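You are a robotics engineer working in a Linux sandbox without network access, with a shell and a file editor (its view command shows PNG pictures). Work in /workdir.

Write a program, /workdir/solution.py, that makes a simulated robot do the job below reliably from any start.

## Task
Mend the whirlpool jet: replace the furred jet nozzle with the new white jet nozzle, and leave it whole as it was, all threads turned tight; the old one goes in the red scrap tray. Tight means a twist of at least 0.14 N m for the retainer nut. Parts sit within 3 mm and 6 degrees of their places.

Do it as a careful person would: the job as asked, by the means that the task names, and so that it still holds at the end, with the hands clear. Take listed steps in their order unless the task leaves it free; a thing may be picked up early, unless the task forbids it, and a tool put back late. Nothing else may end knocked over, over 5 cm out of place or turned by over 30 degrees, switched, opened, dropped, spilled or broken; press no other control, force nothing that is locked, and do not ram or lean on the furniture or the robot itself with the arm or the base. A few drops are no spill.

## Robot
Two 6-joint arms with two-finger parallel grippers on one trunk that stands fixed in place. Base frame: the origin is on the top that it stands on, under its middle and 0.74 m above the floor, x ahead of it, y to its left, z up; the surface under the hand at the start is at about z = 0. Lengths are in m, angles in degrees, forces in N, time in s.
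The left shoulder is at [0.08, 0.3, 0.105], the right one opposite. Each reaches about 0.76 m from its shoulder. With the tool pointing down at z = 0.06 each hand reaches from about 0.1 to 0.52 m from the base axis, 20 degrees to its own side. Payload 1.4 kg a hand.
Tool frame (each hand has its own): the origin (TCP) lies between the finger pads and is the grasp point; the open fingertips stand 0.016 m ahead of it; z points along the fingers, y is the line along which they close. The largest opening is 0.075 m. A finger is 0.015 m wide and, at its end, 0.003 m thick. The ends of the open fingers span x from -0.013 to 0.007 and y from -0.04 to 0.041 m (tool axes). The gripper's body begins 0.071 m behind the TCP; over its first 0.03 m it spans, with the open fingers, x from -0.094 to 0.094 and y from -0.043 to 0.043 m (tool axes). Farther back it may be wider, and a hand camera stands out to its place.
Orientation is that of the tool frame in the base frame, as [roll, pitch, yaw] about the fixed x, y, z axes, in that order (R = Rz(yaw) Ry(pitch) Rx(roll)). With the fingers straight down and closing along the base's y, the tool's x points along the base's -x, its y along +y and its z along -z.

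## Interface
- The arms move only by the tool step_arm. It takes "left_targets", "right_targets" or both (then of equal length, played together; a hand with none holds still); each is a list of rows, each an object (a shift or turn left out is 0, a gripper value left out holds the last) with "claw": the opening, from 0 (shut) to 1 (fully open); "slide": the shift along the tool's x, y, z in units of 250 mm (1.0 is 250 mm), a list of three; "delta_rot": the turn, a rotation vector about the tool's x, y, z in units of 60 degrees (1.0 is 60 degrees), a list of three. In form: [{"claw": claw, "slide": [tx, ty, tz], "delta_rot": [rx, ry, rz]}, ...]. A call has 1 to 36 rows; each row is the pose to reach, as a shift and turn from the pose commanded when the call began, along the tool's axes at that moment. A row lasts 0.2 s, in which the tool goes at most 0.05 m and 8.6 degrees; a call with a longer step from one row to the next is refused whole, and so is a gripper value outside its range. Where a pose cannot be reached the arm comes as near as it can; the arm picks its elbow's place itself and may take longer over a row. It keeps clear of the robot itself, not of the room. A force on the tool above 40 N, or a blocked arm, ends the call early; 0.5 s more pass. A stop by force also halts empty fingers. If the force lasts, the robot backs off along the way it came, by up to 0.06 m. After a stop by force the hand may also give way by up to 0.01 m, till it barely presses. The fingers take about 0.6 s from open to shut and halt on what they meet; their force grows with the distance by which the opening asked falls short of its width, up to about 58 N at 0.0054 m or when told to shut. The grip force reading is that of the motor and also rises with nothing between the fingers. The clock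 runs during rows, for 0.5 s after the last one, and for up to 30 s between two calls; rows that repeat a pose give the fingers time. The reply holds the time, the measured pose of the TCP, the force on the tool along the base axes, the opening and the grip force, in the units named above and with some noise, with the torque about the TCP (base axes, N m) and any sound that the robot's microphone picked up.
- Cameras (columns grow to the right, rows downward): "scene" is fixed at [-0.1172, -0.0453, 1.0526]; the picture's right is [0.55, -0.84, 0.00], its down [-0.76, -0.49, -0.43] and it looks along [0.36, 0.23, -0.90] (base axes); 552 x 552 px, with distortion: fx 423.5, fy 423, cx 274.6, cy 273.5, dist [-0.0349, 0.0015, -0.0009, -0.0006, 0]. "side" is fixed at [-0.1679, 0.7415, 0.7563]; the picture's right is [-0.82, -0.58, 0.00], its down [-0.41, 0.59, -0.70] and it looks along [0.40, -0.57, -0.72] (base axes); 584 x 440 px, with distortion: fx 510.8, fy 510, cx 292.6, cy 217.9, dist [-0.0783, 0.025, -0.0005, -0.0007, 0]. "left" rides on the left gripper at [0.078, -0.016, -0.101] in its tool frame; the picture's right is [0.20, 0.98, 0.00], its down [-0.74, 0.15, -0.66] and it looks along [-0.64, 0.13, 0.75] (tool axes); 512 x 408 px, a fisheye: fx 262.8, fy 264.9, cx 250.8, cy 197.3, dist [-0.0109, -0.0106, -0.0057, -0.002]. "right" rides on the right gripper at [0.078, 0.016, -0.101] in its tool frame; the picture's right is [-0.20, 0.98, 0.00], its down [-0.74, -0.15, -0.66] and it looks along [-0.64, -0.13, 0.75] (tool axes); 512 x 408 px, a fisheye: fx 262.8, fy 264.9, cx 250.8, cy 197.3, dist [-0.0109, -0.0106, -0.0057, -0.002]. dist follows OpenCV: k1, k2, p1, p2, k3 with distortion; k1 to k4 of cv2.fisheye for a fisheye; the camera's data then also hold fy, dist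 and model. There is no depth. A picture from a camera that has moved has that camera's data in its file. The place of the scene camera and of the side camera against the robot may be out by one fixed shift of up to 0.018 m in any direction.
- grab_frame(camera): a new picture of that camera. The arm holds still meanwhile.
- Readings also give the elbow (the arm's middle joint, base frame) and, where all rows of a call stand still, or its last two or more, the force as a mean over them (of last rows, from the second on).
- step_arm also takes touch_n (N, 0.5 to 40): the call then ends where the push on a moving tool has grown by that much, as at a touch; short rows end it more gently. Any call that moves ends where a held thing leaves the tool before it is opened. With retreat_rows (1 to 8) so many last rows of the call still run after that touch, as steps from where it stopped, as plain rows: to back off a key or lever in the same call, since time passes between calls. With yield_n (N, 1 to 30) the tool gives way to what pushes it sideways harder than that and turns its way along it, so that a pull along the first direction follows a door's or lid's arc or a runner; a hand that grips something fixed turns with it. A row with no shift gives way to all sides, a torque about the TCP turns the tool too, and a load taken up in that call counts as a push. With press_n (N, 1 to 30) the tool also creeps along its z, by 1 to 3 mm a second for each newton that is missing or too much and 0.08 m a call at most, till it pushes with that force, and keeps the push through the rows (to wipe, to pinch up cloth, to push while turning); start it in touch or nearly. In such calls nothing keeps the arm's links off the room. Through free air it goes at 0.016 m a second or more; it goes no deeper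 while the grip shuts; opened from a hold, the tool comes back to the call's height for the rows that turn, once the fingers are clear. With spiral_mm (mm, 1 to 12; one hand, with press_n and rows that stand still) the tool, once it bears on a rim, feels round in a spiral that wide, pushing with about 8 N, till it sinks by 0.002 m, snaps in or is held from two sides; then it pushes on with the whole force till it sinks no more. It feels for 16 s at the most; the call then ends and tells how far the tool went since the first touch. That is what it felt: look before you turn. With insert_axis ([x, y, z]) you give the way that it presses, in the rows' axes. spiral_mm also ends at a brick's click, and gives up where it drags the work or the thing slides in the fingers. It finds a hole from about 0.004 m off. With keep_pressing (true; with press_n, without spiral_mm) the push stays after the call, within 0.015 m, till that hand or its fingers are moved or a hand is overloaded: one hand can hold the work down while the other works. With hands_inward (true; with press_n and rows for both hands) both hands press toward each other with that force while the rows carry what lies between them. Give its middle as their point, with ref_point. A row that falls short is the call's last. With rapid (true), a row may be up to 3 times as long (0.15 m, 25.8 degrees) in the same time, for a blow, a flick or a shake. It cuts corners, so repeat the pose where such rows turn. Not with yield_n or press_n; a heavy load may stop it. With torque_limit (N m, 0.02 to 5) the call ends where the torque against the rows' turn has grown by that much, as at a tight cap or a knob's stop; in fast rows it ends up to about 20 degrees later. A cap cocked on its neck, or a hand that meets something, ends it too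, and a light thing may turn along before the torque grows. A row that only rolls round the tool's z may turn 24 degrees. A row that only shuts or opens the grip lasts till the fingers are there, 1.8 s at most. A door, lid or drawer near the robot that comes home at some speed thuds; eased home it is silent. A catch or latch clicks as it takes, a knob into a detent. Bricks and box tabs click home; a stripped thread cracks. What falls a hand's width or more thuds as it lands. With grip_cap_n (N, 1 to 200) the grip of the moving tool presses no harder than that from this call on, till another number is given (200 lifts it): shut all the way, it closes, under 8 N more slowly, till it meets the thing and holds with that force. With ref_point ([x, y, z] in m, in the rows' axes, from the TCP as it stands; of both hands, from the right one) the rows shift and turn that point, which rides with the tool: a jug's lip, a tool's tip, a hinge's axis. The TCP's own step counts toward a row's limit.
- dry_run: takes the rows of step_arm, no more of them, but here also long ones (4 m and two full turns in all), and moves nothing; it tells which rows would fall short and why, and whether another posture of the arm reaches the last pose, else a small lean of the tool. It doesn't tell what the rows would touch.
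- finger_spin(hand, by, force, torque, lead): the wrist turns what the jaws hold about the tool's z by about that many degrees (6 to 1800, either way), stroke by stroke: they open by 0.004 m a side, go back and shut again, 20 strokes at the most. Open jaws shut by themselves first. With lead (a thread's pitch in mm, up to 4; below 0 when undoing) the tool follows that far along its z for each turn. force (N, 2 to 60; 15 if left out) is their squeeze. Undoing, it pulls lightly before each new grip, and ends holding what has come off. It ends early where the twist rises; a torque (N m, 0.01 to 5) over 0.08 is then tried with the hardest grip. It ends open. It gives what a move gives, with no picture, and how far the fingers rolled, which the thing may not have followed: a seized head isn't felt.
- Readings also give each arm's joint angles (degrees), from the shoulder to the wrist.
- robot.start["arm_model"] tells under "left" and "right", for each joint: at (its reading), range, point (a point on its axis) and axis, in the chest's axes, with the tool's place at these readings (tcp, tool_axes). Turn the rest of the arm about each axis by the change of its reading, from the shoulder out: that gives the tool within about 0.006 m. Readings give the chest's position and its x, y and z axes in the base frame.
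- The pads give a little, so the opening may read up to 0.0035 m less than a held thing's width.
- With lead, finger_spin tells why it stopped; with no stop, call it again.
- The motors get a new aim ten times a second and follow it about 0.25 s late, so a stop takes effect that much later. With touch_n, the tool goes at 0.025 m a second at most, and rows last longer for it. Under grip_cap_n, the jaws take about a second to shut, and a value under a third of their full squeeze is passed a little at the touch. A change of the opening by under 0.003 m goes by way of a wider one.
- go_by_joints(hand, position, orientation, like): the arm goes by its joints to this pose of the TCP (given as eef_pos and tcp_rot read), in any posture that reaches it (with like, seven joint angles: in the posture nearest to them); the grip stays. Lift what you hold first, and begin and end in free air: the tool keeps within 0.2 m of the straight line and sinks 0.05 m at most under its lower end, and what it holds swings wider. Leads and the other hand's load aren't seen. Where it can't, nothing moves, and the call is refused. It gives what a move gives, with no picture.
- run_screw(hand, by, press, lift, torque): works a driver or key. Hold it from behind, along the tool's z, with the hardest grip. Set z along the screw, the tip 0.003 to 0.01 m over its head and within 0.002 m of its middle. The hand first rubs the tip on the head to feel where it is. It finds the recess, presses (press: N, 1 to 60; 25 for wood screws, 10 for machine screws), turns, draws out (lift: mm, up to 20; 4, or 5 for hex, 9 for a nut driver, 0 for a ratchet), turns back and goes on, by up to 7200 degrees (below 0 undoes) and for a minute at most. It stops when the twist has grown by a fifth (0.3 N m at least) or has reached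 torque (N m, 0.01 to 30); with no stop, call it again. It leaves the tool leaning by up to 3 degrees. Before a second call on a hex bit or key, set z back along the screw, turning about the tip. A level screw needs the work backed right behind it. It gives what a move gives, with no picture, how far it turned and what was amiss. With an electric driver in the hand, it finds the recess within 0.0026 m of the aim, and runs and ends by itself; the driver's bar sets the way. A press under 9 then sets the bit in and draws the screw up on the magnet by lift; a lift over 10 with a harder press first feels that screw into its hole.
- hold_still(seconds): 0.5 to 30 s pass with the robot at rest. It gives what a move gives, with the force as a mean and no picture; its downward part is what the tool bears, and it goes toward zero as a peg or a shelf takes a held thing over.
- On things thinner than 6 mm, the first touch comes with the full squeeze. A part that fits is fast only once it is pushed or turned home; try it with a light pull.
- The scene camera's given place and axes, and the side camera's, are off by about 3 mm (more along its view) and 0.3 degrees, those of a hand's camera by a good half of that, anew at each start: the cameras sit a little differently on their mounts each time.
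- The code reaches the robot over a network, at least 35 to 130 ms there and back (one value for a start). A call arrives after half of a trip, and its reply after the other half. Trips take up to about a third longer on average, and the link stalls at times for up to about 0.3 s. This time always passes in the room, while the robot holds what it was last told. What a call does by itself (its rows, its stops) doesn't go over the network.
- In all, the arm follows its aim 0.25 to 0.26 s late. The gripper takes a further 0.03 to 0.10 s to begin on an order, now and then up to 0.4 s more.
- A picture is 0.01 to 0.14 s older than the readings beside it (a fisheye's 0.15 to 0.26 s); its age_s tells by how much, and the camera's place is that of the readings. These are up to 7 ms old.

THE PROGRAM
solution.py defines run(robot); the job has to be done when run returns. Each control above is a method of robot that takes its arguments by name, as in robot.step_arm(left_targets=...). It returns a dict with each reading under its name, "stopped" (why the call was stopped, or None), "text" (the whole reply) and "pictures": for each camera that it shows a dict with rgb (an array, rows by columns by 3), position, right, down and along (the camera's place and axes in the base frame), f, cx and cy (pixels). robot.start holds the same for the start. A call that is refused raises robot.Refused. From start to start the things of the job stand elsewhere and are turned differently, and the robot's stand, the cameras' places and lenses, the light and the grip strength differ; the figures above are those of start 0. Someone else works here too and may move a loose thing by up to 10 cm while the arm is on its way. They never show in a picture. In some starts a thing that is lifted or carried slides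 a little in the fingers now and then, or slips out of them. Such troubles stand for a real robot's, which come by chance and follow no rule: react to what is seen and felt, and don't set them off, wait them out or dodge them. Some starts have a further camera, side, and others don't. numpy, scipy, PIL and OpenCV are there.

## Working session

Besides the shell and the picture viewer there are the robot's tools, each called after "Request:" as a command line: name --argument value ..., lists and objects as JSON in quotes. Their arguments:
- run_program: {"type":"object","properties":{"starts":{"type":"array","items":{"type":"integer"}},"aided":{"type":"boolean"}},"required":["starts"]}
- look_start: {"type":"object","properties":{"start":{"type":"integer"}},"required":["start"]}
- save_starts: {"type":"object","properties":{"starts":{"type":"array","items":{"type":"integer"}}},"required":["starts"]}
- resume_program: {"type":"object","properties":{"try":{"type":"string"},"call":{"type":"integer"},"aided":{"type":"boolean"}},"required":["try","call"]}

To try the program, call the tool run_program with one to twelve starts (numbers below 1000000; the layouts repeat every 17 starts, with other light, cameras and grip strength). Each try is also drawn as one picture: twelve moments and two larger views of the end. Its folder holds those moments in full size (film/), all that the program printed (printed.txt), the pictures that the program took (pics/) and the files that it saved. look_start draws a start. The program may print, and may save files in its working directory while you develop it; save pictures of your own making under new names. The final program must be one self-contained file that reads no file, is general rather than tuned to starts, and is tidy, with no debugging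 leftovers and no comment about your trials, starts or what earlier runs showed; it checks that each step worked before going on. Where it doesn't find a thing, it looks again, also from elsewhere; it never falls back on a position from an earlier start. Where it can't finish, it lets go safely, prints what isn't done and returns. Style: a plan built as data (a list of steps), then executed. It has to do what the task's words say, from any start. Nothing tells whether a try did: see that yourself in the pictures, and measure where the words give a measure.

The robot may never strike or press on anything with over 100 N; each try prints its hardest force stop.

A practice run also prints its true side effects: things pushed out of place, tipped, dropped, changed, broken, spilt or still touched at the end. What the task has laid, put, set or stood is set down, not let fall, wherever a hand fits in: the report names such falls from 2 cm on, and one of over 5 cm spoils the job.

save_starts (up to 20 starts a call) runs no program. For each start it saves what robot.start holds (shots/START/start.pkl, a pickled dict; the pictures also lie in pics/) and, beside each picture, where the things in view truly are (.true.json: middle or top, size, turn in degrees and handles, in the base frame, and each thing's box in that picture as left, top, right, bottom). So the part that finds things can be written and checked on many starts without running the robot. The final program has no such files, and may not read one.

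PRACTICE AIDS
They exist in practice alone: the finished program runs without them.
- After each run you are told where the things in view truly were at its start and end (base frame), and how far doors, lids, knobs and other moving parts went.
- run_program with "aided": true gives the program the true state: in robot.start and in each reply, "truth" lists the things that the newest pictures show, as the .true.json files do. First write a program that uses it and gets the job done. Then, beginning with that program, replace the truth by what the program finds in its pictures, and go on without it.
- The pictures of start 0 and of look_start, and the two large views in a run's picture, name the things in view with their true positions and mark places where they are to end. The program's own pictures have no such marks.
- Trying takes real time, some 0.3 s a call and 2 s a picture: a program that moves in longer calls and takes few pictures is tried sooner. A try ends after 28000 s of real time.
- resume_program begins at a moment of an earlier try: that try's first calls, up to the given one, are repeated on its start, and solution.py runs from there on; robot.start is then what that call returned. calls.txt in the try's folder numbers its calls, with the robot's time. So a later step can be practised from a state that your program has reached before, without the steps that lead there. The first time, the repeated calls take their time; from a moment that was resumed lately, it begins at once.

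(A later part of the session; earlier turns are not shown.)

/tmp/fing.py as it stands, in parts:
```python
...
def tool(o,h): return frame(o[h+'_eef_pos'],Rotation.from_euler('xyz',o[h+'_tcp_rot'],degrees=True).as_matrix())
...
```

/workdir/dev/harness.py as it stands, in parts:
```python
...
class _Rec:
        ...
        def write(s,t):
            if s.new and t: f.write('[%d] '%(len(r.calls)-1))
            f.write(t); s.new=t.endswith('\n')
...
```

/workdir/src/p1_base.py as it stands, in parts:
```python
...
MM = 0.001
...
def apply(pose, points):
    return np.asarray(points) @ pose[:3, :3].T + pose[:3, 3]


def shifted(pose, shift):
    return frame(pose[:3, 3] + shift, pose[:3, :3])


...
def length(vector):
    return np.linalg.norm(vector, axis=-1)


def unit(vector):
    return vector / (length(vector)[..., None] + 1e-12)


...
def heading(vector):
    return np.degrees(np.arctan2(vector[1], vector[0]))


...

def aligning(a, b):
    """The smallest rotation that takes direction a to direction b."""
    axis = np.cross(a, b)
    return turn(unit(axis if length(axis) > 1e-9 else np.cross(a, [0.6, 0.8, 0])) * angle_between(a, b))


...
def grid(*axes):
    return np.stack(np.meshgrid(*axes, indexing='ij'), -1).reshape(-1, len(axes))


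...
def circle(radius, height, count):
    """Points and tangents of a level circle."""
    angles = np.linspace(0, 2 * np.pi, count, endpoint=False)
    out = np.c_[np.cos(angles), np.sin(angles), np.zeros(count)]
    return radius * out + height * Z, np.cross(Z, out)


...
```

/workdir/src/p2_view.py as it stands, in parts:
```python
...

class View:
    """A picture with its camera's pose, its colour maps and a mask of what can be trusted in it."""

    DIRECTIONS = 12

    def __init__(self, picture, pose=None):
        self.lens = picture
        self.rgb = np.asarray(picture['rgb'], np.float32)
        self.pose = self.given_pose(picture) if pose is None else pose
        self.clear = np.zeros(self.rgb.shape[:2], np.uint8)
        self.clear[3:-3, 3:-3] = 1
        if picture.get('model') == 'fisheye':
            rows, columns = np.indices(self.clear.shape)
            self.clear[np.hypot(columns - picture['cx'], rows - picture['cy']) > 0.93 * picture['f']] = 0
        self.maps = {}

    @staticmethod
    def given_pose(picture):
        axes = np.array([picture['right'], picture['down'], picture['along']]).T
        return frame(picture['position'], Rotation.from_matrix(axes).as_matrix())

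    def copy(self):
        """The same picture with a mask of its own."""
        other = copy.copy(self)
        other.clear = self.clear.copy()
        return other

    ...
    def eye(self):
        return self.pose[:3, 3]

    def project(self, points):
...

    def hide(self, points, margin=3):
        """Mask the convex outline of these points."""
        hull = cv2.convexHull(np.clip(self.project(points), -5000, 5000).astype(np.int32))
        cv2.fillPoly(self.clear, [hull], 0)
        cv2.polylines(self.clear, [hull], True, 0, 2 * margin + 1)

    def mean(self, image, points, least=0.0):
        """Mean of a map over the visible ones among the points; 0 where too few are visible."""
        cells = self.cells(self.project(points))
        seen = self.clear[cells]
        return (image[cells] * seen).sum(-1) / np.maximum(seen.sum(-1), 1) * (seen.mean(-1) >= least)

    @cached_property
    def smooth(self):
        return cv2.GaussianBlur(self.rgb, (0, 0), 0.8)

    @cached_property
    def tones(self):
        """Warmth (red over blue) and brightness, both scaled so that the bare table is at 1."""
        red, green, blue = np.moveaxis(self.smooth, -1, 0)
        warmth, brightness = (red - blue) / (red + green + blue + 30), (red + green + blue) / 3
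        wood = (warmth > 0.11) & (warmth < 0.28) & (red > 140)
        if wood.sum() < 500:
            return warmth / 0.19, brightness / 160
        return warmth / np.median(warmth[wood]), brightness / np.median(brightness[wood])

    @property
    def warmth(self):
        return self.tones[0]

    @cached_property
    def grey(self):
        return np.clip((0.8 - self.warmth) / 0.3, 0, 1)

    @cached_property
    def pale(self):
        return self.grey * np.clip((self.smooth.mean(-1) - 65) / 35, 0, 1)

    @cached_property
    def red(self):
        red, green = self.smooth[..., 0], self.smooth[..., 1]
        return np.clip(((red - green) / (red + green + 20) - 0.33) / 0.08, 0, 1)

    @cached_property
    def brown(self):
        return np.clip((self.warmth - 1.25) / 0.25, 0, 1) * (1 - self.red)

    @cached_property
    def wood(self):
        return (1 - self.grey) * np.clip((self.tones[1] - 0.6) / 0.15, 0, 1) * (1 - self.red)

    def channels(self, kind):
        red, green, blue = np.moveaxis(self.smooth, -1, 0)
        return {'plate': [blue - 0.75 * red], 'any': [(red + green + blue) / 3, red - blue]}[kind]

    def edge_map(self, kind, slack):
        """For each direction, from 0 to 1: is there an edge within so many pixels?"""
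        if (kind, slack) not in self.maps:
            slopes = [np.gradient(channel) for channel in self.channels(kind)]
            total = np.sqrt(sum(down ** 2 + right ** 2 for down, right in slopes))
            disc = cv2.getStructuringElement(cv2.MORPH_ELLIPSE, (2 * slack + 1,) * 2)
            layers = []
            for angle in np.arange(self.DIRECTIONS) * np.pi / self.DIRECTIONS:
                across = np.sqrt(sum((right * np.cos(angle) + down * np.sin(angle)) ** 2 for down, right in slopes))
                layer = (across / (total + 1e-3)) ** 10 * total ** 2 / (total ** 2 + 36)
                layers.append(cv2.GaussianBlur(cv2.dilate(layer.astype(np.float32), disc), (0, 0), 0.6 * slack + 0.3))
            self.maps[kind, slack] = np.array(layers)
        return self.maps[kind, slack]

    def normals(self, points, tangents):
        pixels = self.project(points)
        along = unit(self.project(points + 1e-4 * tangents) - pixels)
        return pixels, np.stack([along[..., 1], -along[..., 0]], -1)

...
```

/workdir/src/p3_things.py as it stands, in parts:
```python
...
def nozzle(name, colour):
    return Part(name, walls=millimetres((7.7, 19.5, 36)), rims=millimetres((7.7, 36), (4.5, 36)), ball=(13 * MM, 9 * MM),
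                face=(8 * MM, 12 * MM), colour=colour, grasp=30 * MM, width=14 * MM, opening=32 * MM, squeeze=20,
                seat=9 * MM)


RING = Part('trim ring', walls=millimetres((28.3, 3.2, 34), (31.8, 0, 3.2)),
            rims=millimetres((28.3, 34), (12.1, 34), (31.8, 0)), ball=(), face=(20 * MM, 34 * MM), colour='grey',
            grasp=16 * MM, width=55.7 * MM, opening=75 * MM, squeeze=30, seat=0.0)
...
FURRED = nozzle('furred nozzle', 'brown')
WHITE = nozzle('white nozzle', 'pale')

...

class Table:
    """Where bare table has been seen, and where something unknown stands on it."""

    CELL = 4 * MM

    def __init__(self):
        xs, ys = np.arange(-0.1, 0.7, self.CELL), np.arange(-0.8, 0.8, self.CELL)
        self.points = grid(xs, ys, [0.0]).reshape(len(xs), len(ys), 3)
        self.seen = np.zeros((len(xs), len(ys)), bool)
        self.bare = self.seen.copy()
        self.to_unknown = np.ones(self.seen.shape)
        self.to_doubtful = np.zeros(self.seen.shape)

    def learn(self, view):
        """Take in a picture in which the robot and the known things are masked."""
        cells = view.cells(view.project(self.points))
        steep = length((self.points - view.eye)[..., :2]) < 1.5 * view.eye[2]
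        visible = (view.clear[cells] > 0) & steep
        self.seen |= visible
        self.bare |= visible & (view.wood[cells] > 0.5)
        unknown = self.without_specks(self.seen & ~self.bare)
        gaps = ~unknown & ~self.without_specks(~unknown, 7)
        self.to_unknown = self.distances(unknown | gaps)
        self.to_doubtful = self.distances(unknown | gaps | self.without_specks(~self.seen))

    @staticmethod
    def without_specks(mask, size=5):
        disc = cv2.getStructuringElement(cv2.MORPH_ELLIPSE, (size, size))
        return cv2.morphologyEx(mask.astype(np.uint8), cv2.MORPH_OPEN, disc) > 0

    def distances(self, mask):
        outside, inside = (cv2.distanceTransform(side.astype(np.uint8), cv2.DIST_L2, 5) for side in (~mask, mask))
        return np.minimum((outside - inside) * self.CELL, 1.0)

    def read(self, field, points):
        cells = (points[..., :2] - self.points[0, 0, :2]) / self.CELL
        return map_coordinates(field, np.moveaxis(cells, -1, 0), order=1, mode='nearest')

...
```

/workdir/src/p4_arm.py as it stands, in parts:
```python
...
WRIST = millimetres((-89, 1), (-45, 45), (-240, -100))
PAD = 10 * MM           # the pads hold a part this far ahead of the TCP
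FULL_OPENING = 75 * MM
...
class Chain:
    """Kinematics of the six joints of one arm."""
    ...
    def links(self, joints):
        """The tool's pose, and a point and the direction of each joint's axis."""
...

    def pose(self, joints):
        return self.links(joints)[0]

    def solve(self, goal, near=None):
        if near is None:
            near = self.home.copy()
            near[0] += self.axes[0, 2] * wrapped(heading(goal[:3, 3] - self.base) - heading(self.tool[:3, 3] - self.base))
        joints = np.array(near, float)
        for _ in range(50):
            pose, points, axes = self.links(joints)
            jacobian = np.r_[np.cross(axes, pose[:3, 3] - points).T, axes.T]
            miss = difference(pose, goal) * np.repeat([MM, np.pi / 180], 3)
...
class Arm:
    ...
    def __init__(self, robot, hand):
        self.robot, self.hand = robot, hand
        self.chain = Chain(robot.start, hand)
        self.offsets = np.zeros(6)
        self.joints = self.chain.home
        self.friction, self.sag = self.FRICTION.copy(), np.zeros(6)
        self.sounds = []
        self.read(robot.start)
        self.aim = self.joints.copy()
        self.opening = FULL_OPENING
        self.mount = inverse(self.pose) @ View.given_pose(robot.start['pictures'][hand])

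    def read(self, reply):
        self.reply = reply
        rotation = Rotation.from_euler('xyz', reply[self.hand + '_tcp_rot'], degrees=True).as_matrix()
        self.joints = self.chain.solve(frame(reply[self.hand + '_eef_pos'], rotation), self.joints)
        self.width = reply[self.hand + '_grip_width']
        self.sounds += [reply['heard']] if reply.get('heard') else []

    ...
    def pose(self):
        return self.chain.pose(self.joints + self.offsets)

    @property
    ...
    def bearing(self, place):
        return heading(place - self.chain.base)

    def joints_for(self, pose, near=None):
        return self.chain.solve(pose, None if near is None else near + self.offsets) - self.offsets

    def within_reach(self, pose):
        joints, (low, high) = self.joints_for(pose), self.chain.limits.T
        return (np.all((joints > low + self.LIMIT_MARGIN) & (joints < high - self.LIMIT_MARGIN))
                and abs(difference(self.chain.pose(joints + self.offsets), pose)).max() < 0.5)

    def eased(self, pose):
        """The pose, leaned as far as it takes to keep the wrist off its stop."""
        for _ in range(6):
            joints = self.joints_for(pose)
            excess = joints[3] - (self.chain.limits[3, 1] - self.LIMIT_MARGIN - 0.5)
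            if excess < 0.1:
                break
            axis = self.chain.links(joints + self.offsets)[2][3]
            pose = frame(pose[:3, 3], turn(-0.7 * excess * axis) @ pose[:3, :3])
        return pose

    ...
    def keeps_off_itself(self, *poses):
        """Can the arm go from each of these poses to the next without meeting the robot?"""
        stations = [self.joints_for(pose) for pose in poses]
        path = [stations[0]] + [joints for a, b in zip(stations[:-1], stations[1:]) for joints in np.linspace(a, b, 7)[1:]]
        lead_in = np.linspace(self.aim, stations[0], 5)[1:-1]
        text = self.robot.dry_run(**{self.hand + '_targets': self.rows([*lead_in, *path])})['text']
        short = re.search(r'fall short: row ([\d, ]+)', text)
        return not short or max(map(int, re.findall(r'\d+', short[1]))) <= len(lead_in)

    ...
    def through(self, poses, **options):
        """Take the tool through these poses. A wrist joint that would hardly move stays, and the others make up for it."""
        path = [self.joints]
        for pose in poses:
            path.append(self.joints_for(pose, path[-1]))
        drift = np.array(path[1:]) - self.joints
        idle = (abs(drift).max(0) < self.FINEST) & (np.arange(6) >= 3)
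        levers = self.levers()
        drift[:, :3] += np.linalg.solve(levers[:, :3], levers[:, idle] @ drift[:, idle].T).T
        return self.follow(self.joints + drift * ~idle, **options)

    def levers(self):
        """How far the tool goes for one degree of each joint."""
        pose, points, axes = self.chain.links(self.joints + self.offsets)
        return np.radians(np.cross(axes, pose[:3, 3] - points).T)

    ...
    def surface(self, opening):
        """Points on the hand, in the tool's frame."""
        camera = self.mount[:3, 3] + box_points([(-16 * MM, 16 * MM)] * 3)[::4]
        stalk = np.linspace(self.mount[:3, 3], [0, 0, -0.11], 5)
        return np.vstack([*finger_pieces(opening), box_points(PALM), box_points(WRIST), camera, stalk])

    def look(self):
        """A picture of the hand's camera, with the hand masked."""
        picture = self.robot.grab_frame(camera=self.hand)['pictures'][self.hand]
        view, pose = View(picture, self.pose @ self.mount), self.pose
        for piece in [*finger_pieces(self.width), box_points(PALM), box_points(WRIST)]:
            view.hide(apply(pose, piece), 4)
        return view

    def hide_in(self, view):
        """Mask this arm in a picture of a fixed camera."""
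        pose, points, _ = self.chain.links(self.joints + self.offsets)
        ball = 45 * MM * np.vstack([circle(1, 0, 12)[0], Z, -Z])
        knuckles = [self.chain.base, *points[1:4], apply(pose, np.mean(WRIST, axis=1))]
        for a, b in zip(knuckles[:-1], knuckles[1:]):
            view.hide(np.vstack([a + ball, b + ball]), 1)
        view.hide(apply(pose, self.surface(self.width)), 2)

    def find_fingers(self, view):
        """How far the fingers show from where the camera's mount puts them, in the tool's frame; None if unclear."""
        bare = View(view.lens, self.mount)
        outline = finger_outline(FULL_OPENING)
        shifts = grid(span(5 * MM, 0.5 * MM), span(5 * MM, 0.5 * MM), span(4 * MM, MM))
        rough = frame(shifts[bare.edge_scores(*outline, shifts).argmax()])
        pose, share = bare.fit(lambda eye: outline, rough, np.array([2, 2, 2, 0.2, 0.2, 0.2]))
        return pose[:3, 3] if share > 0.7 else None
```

```bash
cd /workdir; cp -r src /workdir/dev/src_before_018; python3 - <<'E'
def edit(p,pairs):
    s=open(p).read()
    for a,b in pairs:
        if isinstance(a,tuple):
            i=s.index(a[0]); j=s.index(a[1],i) if a[1] else len(s); s=s[:i]+b+s[j:]
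        else:
            assert s.count(a)==1,(p,a,s.count(a)); s=s.replace(a,b)
    open(p,'w').write(s)
import inspect; open('/workdir/dev/ed.py','w').write('''def edit(p,pairs):
    p='/workdir/'+p; s=open(p).read()
    for a,b in pairs:
        if isinstance(a,tuple):
            i=s.index(a[0]); j=s.index(a[1],i) if a[1] else len(s); s=s[:i]+b+s[j:]
        else:
            assert s.count(a)==1,(p,a,s.count(a)); s=s.replace(a,b)
    open(p,'w').write(s)
''')
edit('src/p2_view.py',[
(("    @cached_property\n    def smooth","    def channels"),'''    @cached_property
    def smooth(self):
        """The picture with less grain, exposed so that the bare table is always equally bright."""
        smooth = cv2.GaussianBlur(self.rgb, (0, 0), 0.8)
        wood = self.wooden(smooth)
        return smooth * (TABLE_BRIGHTNESS / np.median(smooth[wood].mean(-1)) if wood.sum() > 500 else 1)

    @staticmethod
    def red_over_blue(rgb):
        return (rgb[..., 0] - rgb[..., 2]) / (rgb.sum(-1) + 30)

    def wooden(self, rgb):
        return (abs(self.red_over_blue(rgb) - TABLE_WARMTH) < 0.085) & (rgb[..., 0] > 140)

    @cached_property
    def warmth(self):
        """Bare wood is at 1 and colourless things are near 0."""
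        warmth, wood = self.red_over_blue(self.smooth), self.wooden(self.smooth)
        return warmth / (np.median(warmth[wood]) if wood.sum() > 500 else TABLE_WARMTH)

    @cached_property
    def brightness(self):
        return self.smooth.mean(-1) / TABLE_BRIGHTNESS

    @cached_property
    def grey(self):
        return ramp(self.warmth, 0.8, 0.5)

    @cached_property
    def pale(self):
        return self.grey * ramp(self.brightness, 0.4, 0.62)

    @cached_property
    def white(self):
        return ramp(self.warmth, 1.05, 0.75) * ramp(self.brightness, 0.55, 0.8)

    @cached_property
    def dark(self):
        return ramp(self.brightness, 0.75, 0.45)

    @cached_property
    def red(self):
        red, green = self.smooth[..., 0], self.smooth[..., 1]
        return ramp((red - green) / (red + green + 20), 0.33, 0.41)

    @cached_property
    def brown(self):
        return ramp(self.warmth, 1.25, 1.5) * (1 - self.red)

    @cached_property
    def wood(self):
        return (1 - self.grey) * ramp(self.warmth, 1.9, 1.7) * ramp(self.brightness, 0.6, 0.75)

'''),
("class View:","TABLE_WARMTH, TABLE_BRIGHTNESS = 0.195, 160\n\n\nclass View:"),
])
edit('src/p1_base.py',[
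("def aligning(","def ramp(values, zero, one):\n    return np.clip((values - zero) / (one - zero), 0, 1)\n\n\ndef aligning("),
])
edit('src/p3_things.py',[
("face=(20 * MM, 34 * MM), colour='grey',","face=(6 * MM, 33 * MM), colour='dark',"),
("nozzle('white nozzle', 'pale')","nozzle('white nozzle', 'white')"),
(("class Table:","    @staticmethod\n    def without_specks"),'''class Table:
    """Where the table is bare and where something unknown stands on it, by the vote of several pictures."""

    CELL = 4 * MM
    XS, YS = np.arange(-0.1, 0.7, CELL), np.arange(-0.8, 0.8, CELL)

    def __init__(self, views):
        points = grid(self.XS, self.YS, [0.0]).reshape(len(self.XS), len(self.YS), 3)
        self.seen, self.bare = np.zeros((2, *points.shape[:2]))
        for view in views:
            cells = view.cells(view.project(points))
            visible = (view.clear[cells] > 0) & view.overlooks(points, 1.5)
            self.seen += visible
            self.bare += visible * view.wood[cells]
        unknown = self.without_specks(self.bare < 0.45 * self.seen)
        unknown |= ~self.without_specks(~unknown, 7)
        self.to_unknown = self.distances(unknown)
        self.to_doubtful = self.distances(unknown | self.without_specks(self.seen == 0))
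        self.to_beyond = self.distances(self.without_specks(unknown, 23))

    def side(self, y):
        """The y at which the table ends, outward from this one."""
        rows = (self.XS > 0.03) & (self.XS < 0.33)
        ended = self.bare[rows].sum(0) < 0.3 * self.seen[rows].sum(0)
        ends = self.YS[ended & (self.YS / y > 1)]
        return min(ends, key=abs, default=np.sign(y))

'''),
("        cells = (points[..., :2] - self.points[0, 0, :2]) / self.CELL\n","        cells = (points[..., :2] - [self.XS[0], self.YS[0]]) / self.CELL\n"),
])
edit('src/p2_view.py',[
("    def hide(self, points","    def overlooks(self, points, slant=1.3):\n        \"\"\"Does the camera look down on these points steeply enough?\"\"\"\n        return length((points - self.eye)[..., :2]) < slant * self.eye[2]\n\n    def hide(self, points"),
])
edit('src/p4_arm.py',[
("PAD = 10 * MM ","BALL = np.vstack([circle(1, 0, 12)[0], circle(0.7, 0.7, 6)[0], circle(0.7, -0.7, 6)[0], Z, -Z])\nPAD = 10 * MM "),
("""    def pose(self, joints):
        return self.links(joints)[0]
""","""    def pose(self, joints):
        return self.links(joints)[0]

    def corrected(self, offsets, lift):
        \"\"\"The chain with its joints so far off their readings; where it starts, the tool's place is read rightly.\"\"\"
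        other = copy.copy(self)
        other.home = self.home - offsets
        shift = self.tool[:3, 3] + lift * Z - other.pose(self.home)[:3, 3]
        other.points, other.tool, other.base = self.points + shift, shifted(self.tool, shift), self.base + shift * [1, 1, 0]
        return other
"""),
("""        self.chain = Chain(robot.start, hand)
        self.offsets = np.zeros(6)
""","""        self.chain = Chain(robot.start, hand)   # as the robot reckons it
        self.actual = self.chain                # as the hand's camera shows it
        self.base = self.chain.base
"""),
("        return self.chain.pose(self.joints + self.offsets)\n","        return self.actual.pose(self.joints)\n"),
("heading(place - self.chain.base)","heading(place - self.actual.base)"),
(("    def joints_for","    def within_reach"),""),
("        joints, (low, high) = self.joints_for(pose), self.chain.limits.T","        joints, (low, high) = self.actual.solve(pose), self.chain.limits.T"),
("self.chain.pose(joints + self.offsets), pose)","self.actual.pose(joints), pose)"),
("            joints = self.joints_for(pose)\n","            joints = self.actual.solve(pose)\n"),
("self.chain.links(joints + self.offsets)[2][3]","self.actual.links(joints)[2][3]"),
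("[self.joints_for(pose) for pose in poses]","[self.actual.solve(pose) for pose in poses]"),
("self.joints_for(pose, path[-1])","self.actual.solve(pose, path[-1])"),
("pose, points, axes = self.chain.links(self.joints + self.offsets)","pose, points, axes = self.actual.links(self.joints)"),
("    def look(self):","""    def motor(self, pose):
        \"\"\"Points on the wrist's motor, which stands out from the hand away from the arm's base.\"\"\"
        wrist = apply(pose, np.mean(WRIST, axis=1))
        outward = unit((wrist - self.base) * [1, 1, 0])
        return np.vstack([wrist + reach * outward + 35 * MM * BALL for reach in (55 * MM, 100 * MM)])

    def look(self):"""),
(("        pose, points, _ = self.chain.links","    def find_fingers"),"""        pose, points, _ = self.chain.links(self.chain.solve(self.pose, self.joints))
        knuckles = [self.base, *points[1:4], apply(pose, np.mean(WRIST, axis=1))]
        for a, b in zip(knuckles[:-1], knuckles[1:]):
            view.hide(np.vstack([a + 45 * MM * BALL, b + 45 * MM * BALL]), 1)
        view.hide(apply(pose, self.surface(self.width)), 2)
        view.hide(self.motor(pose), 1)

"""),
])
E
grep -n "offsets\|joints_for" src/p4_arm.py
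```

```text
59:    def corrected(self, offsets, lift):
62:        other.home = self.home - offsets
```

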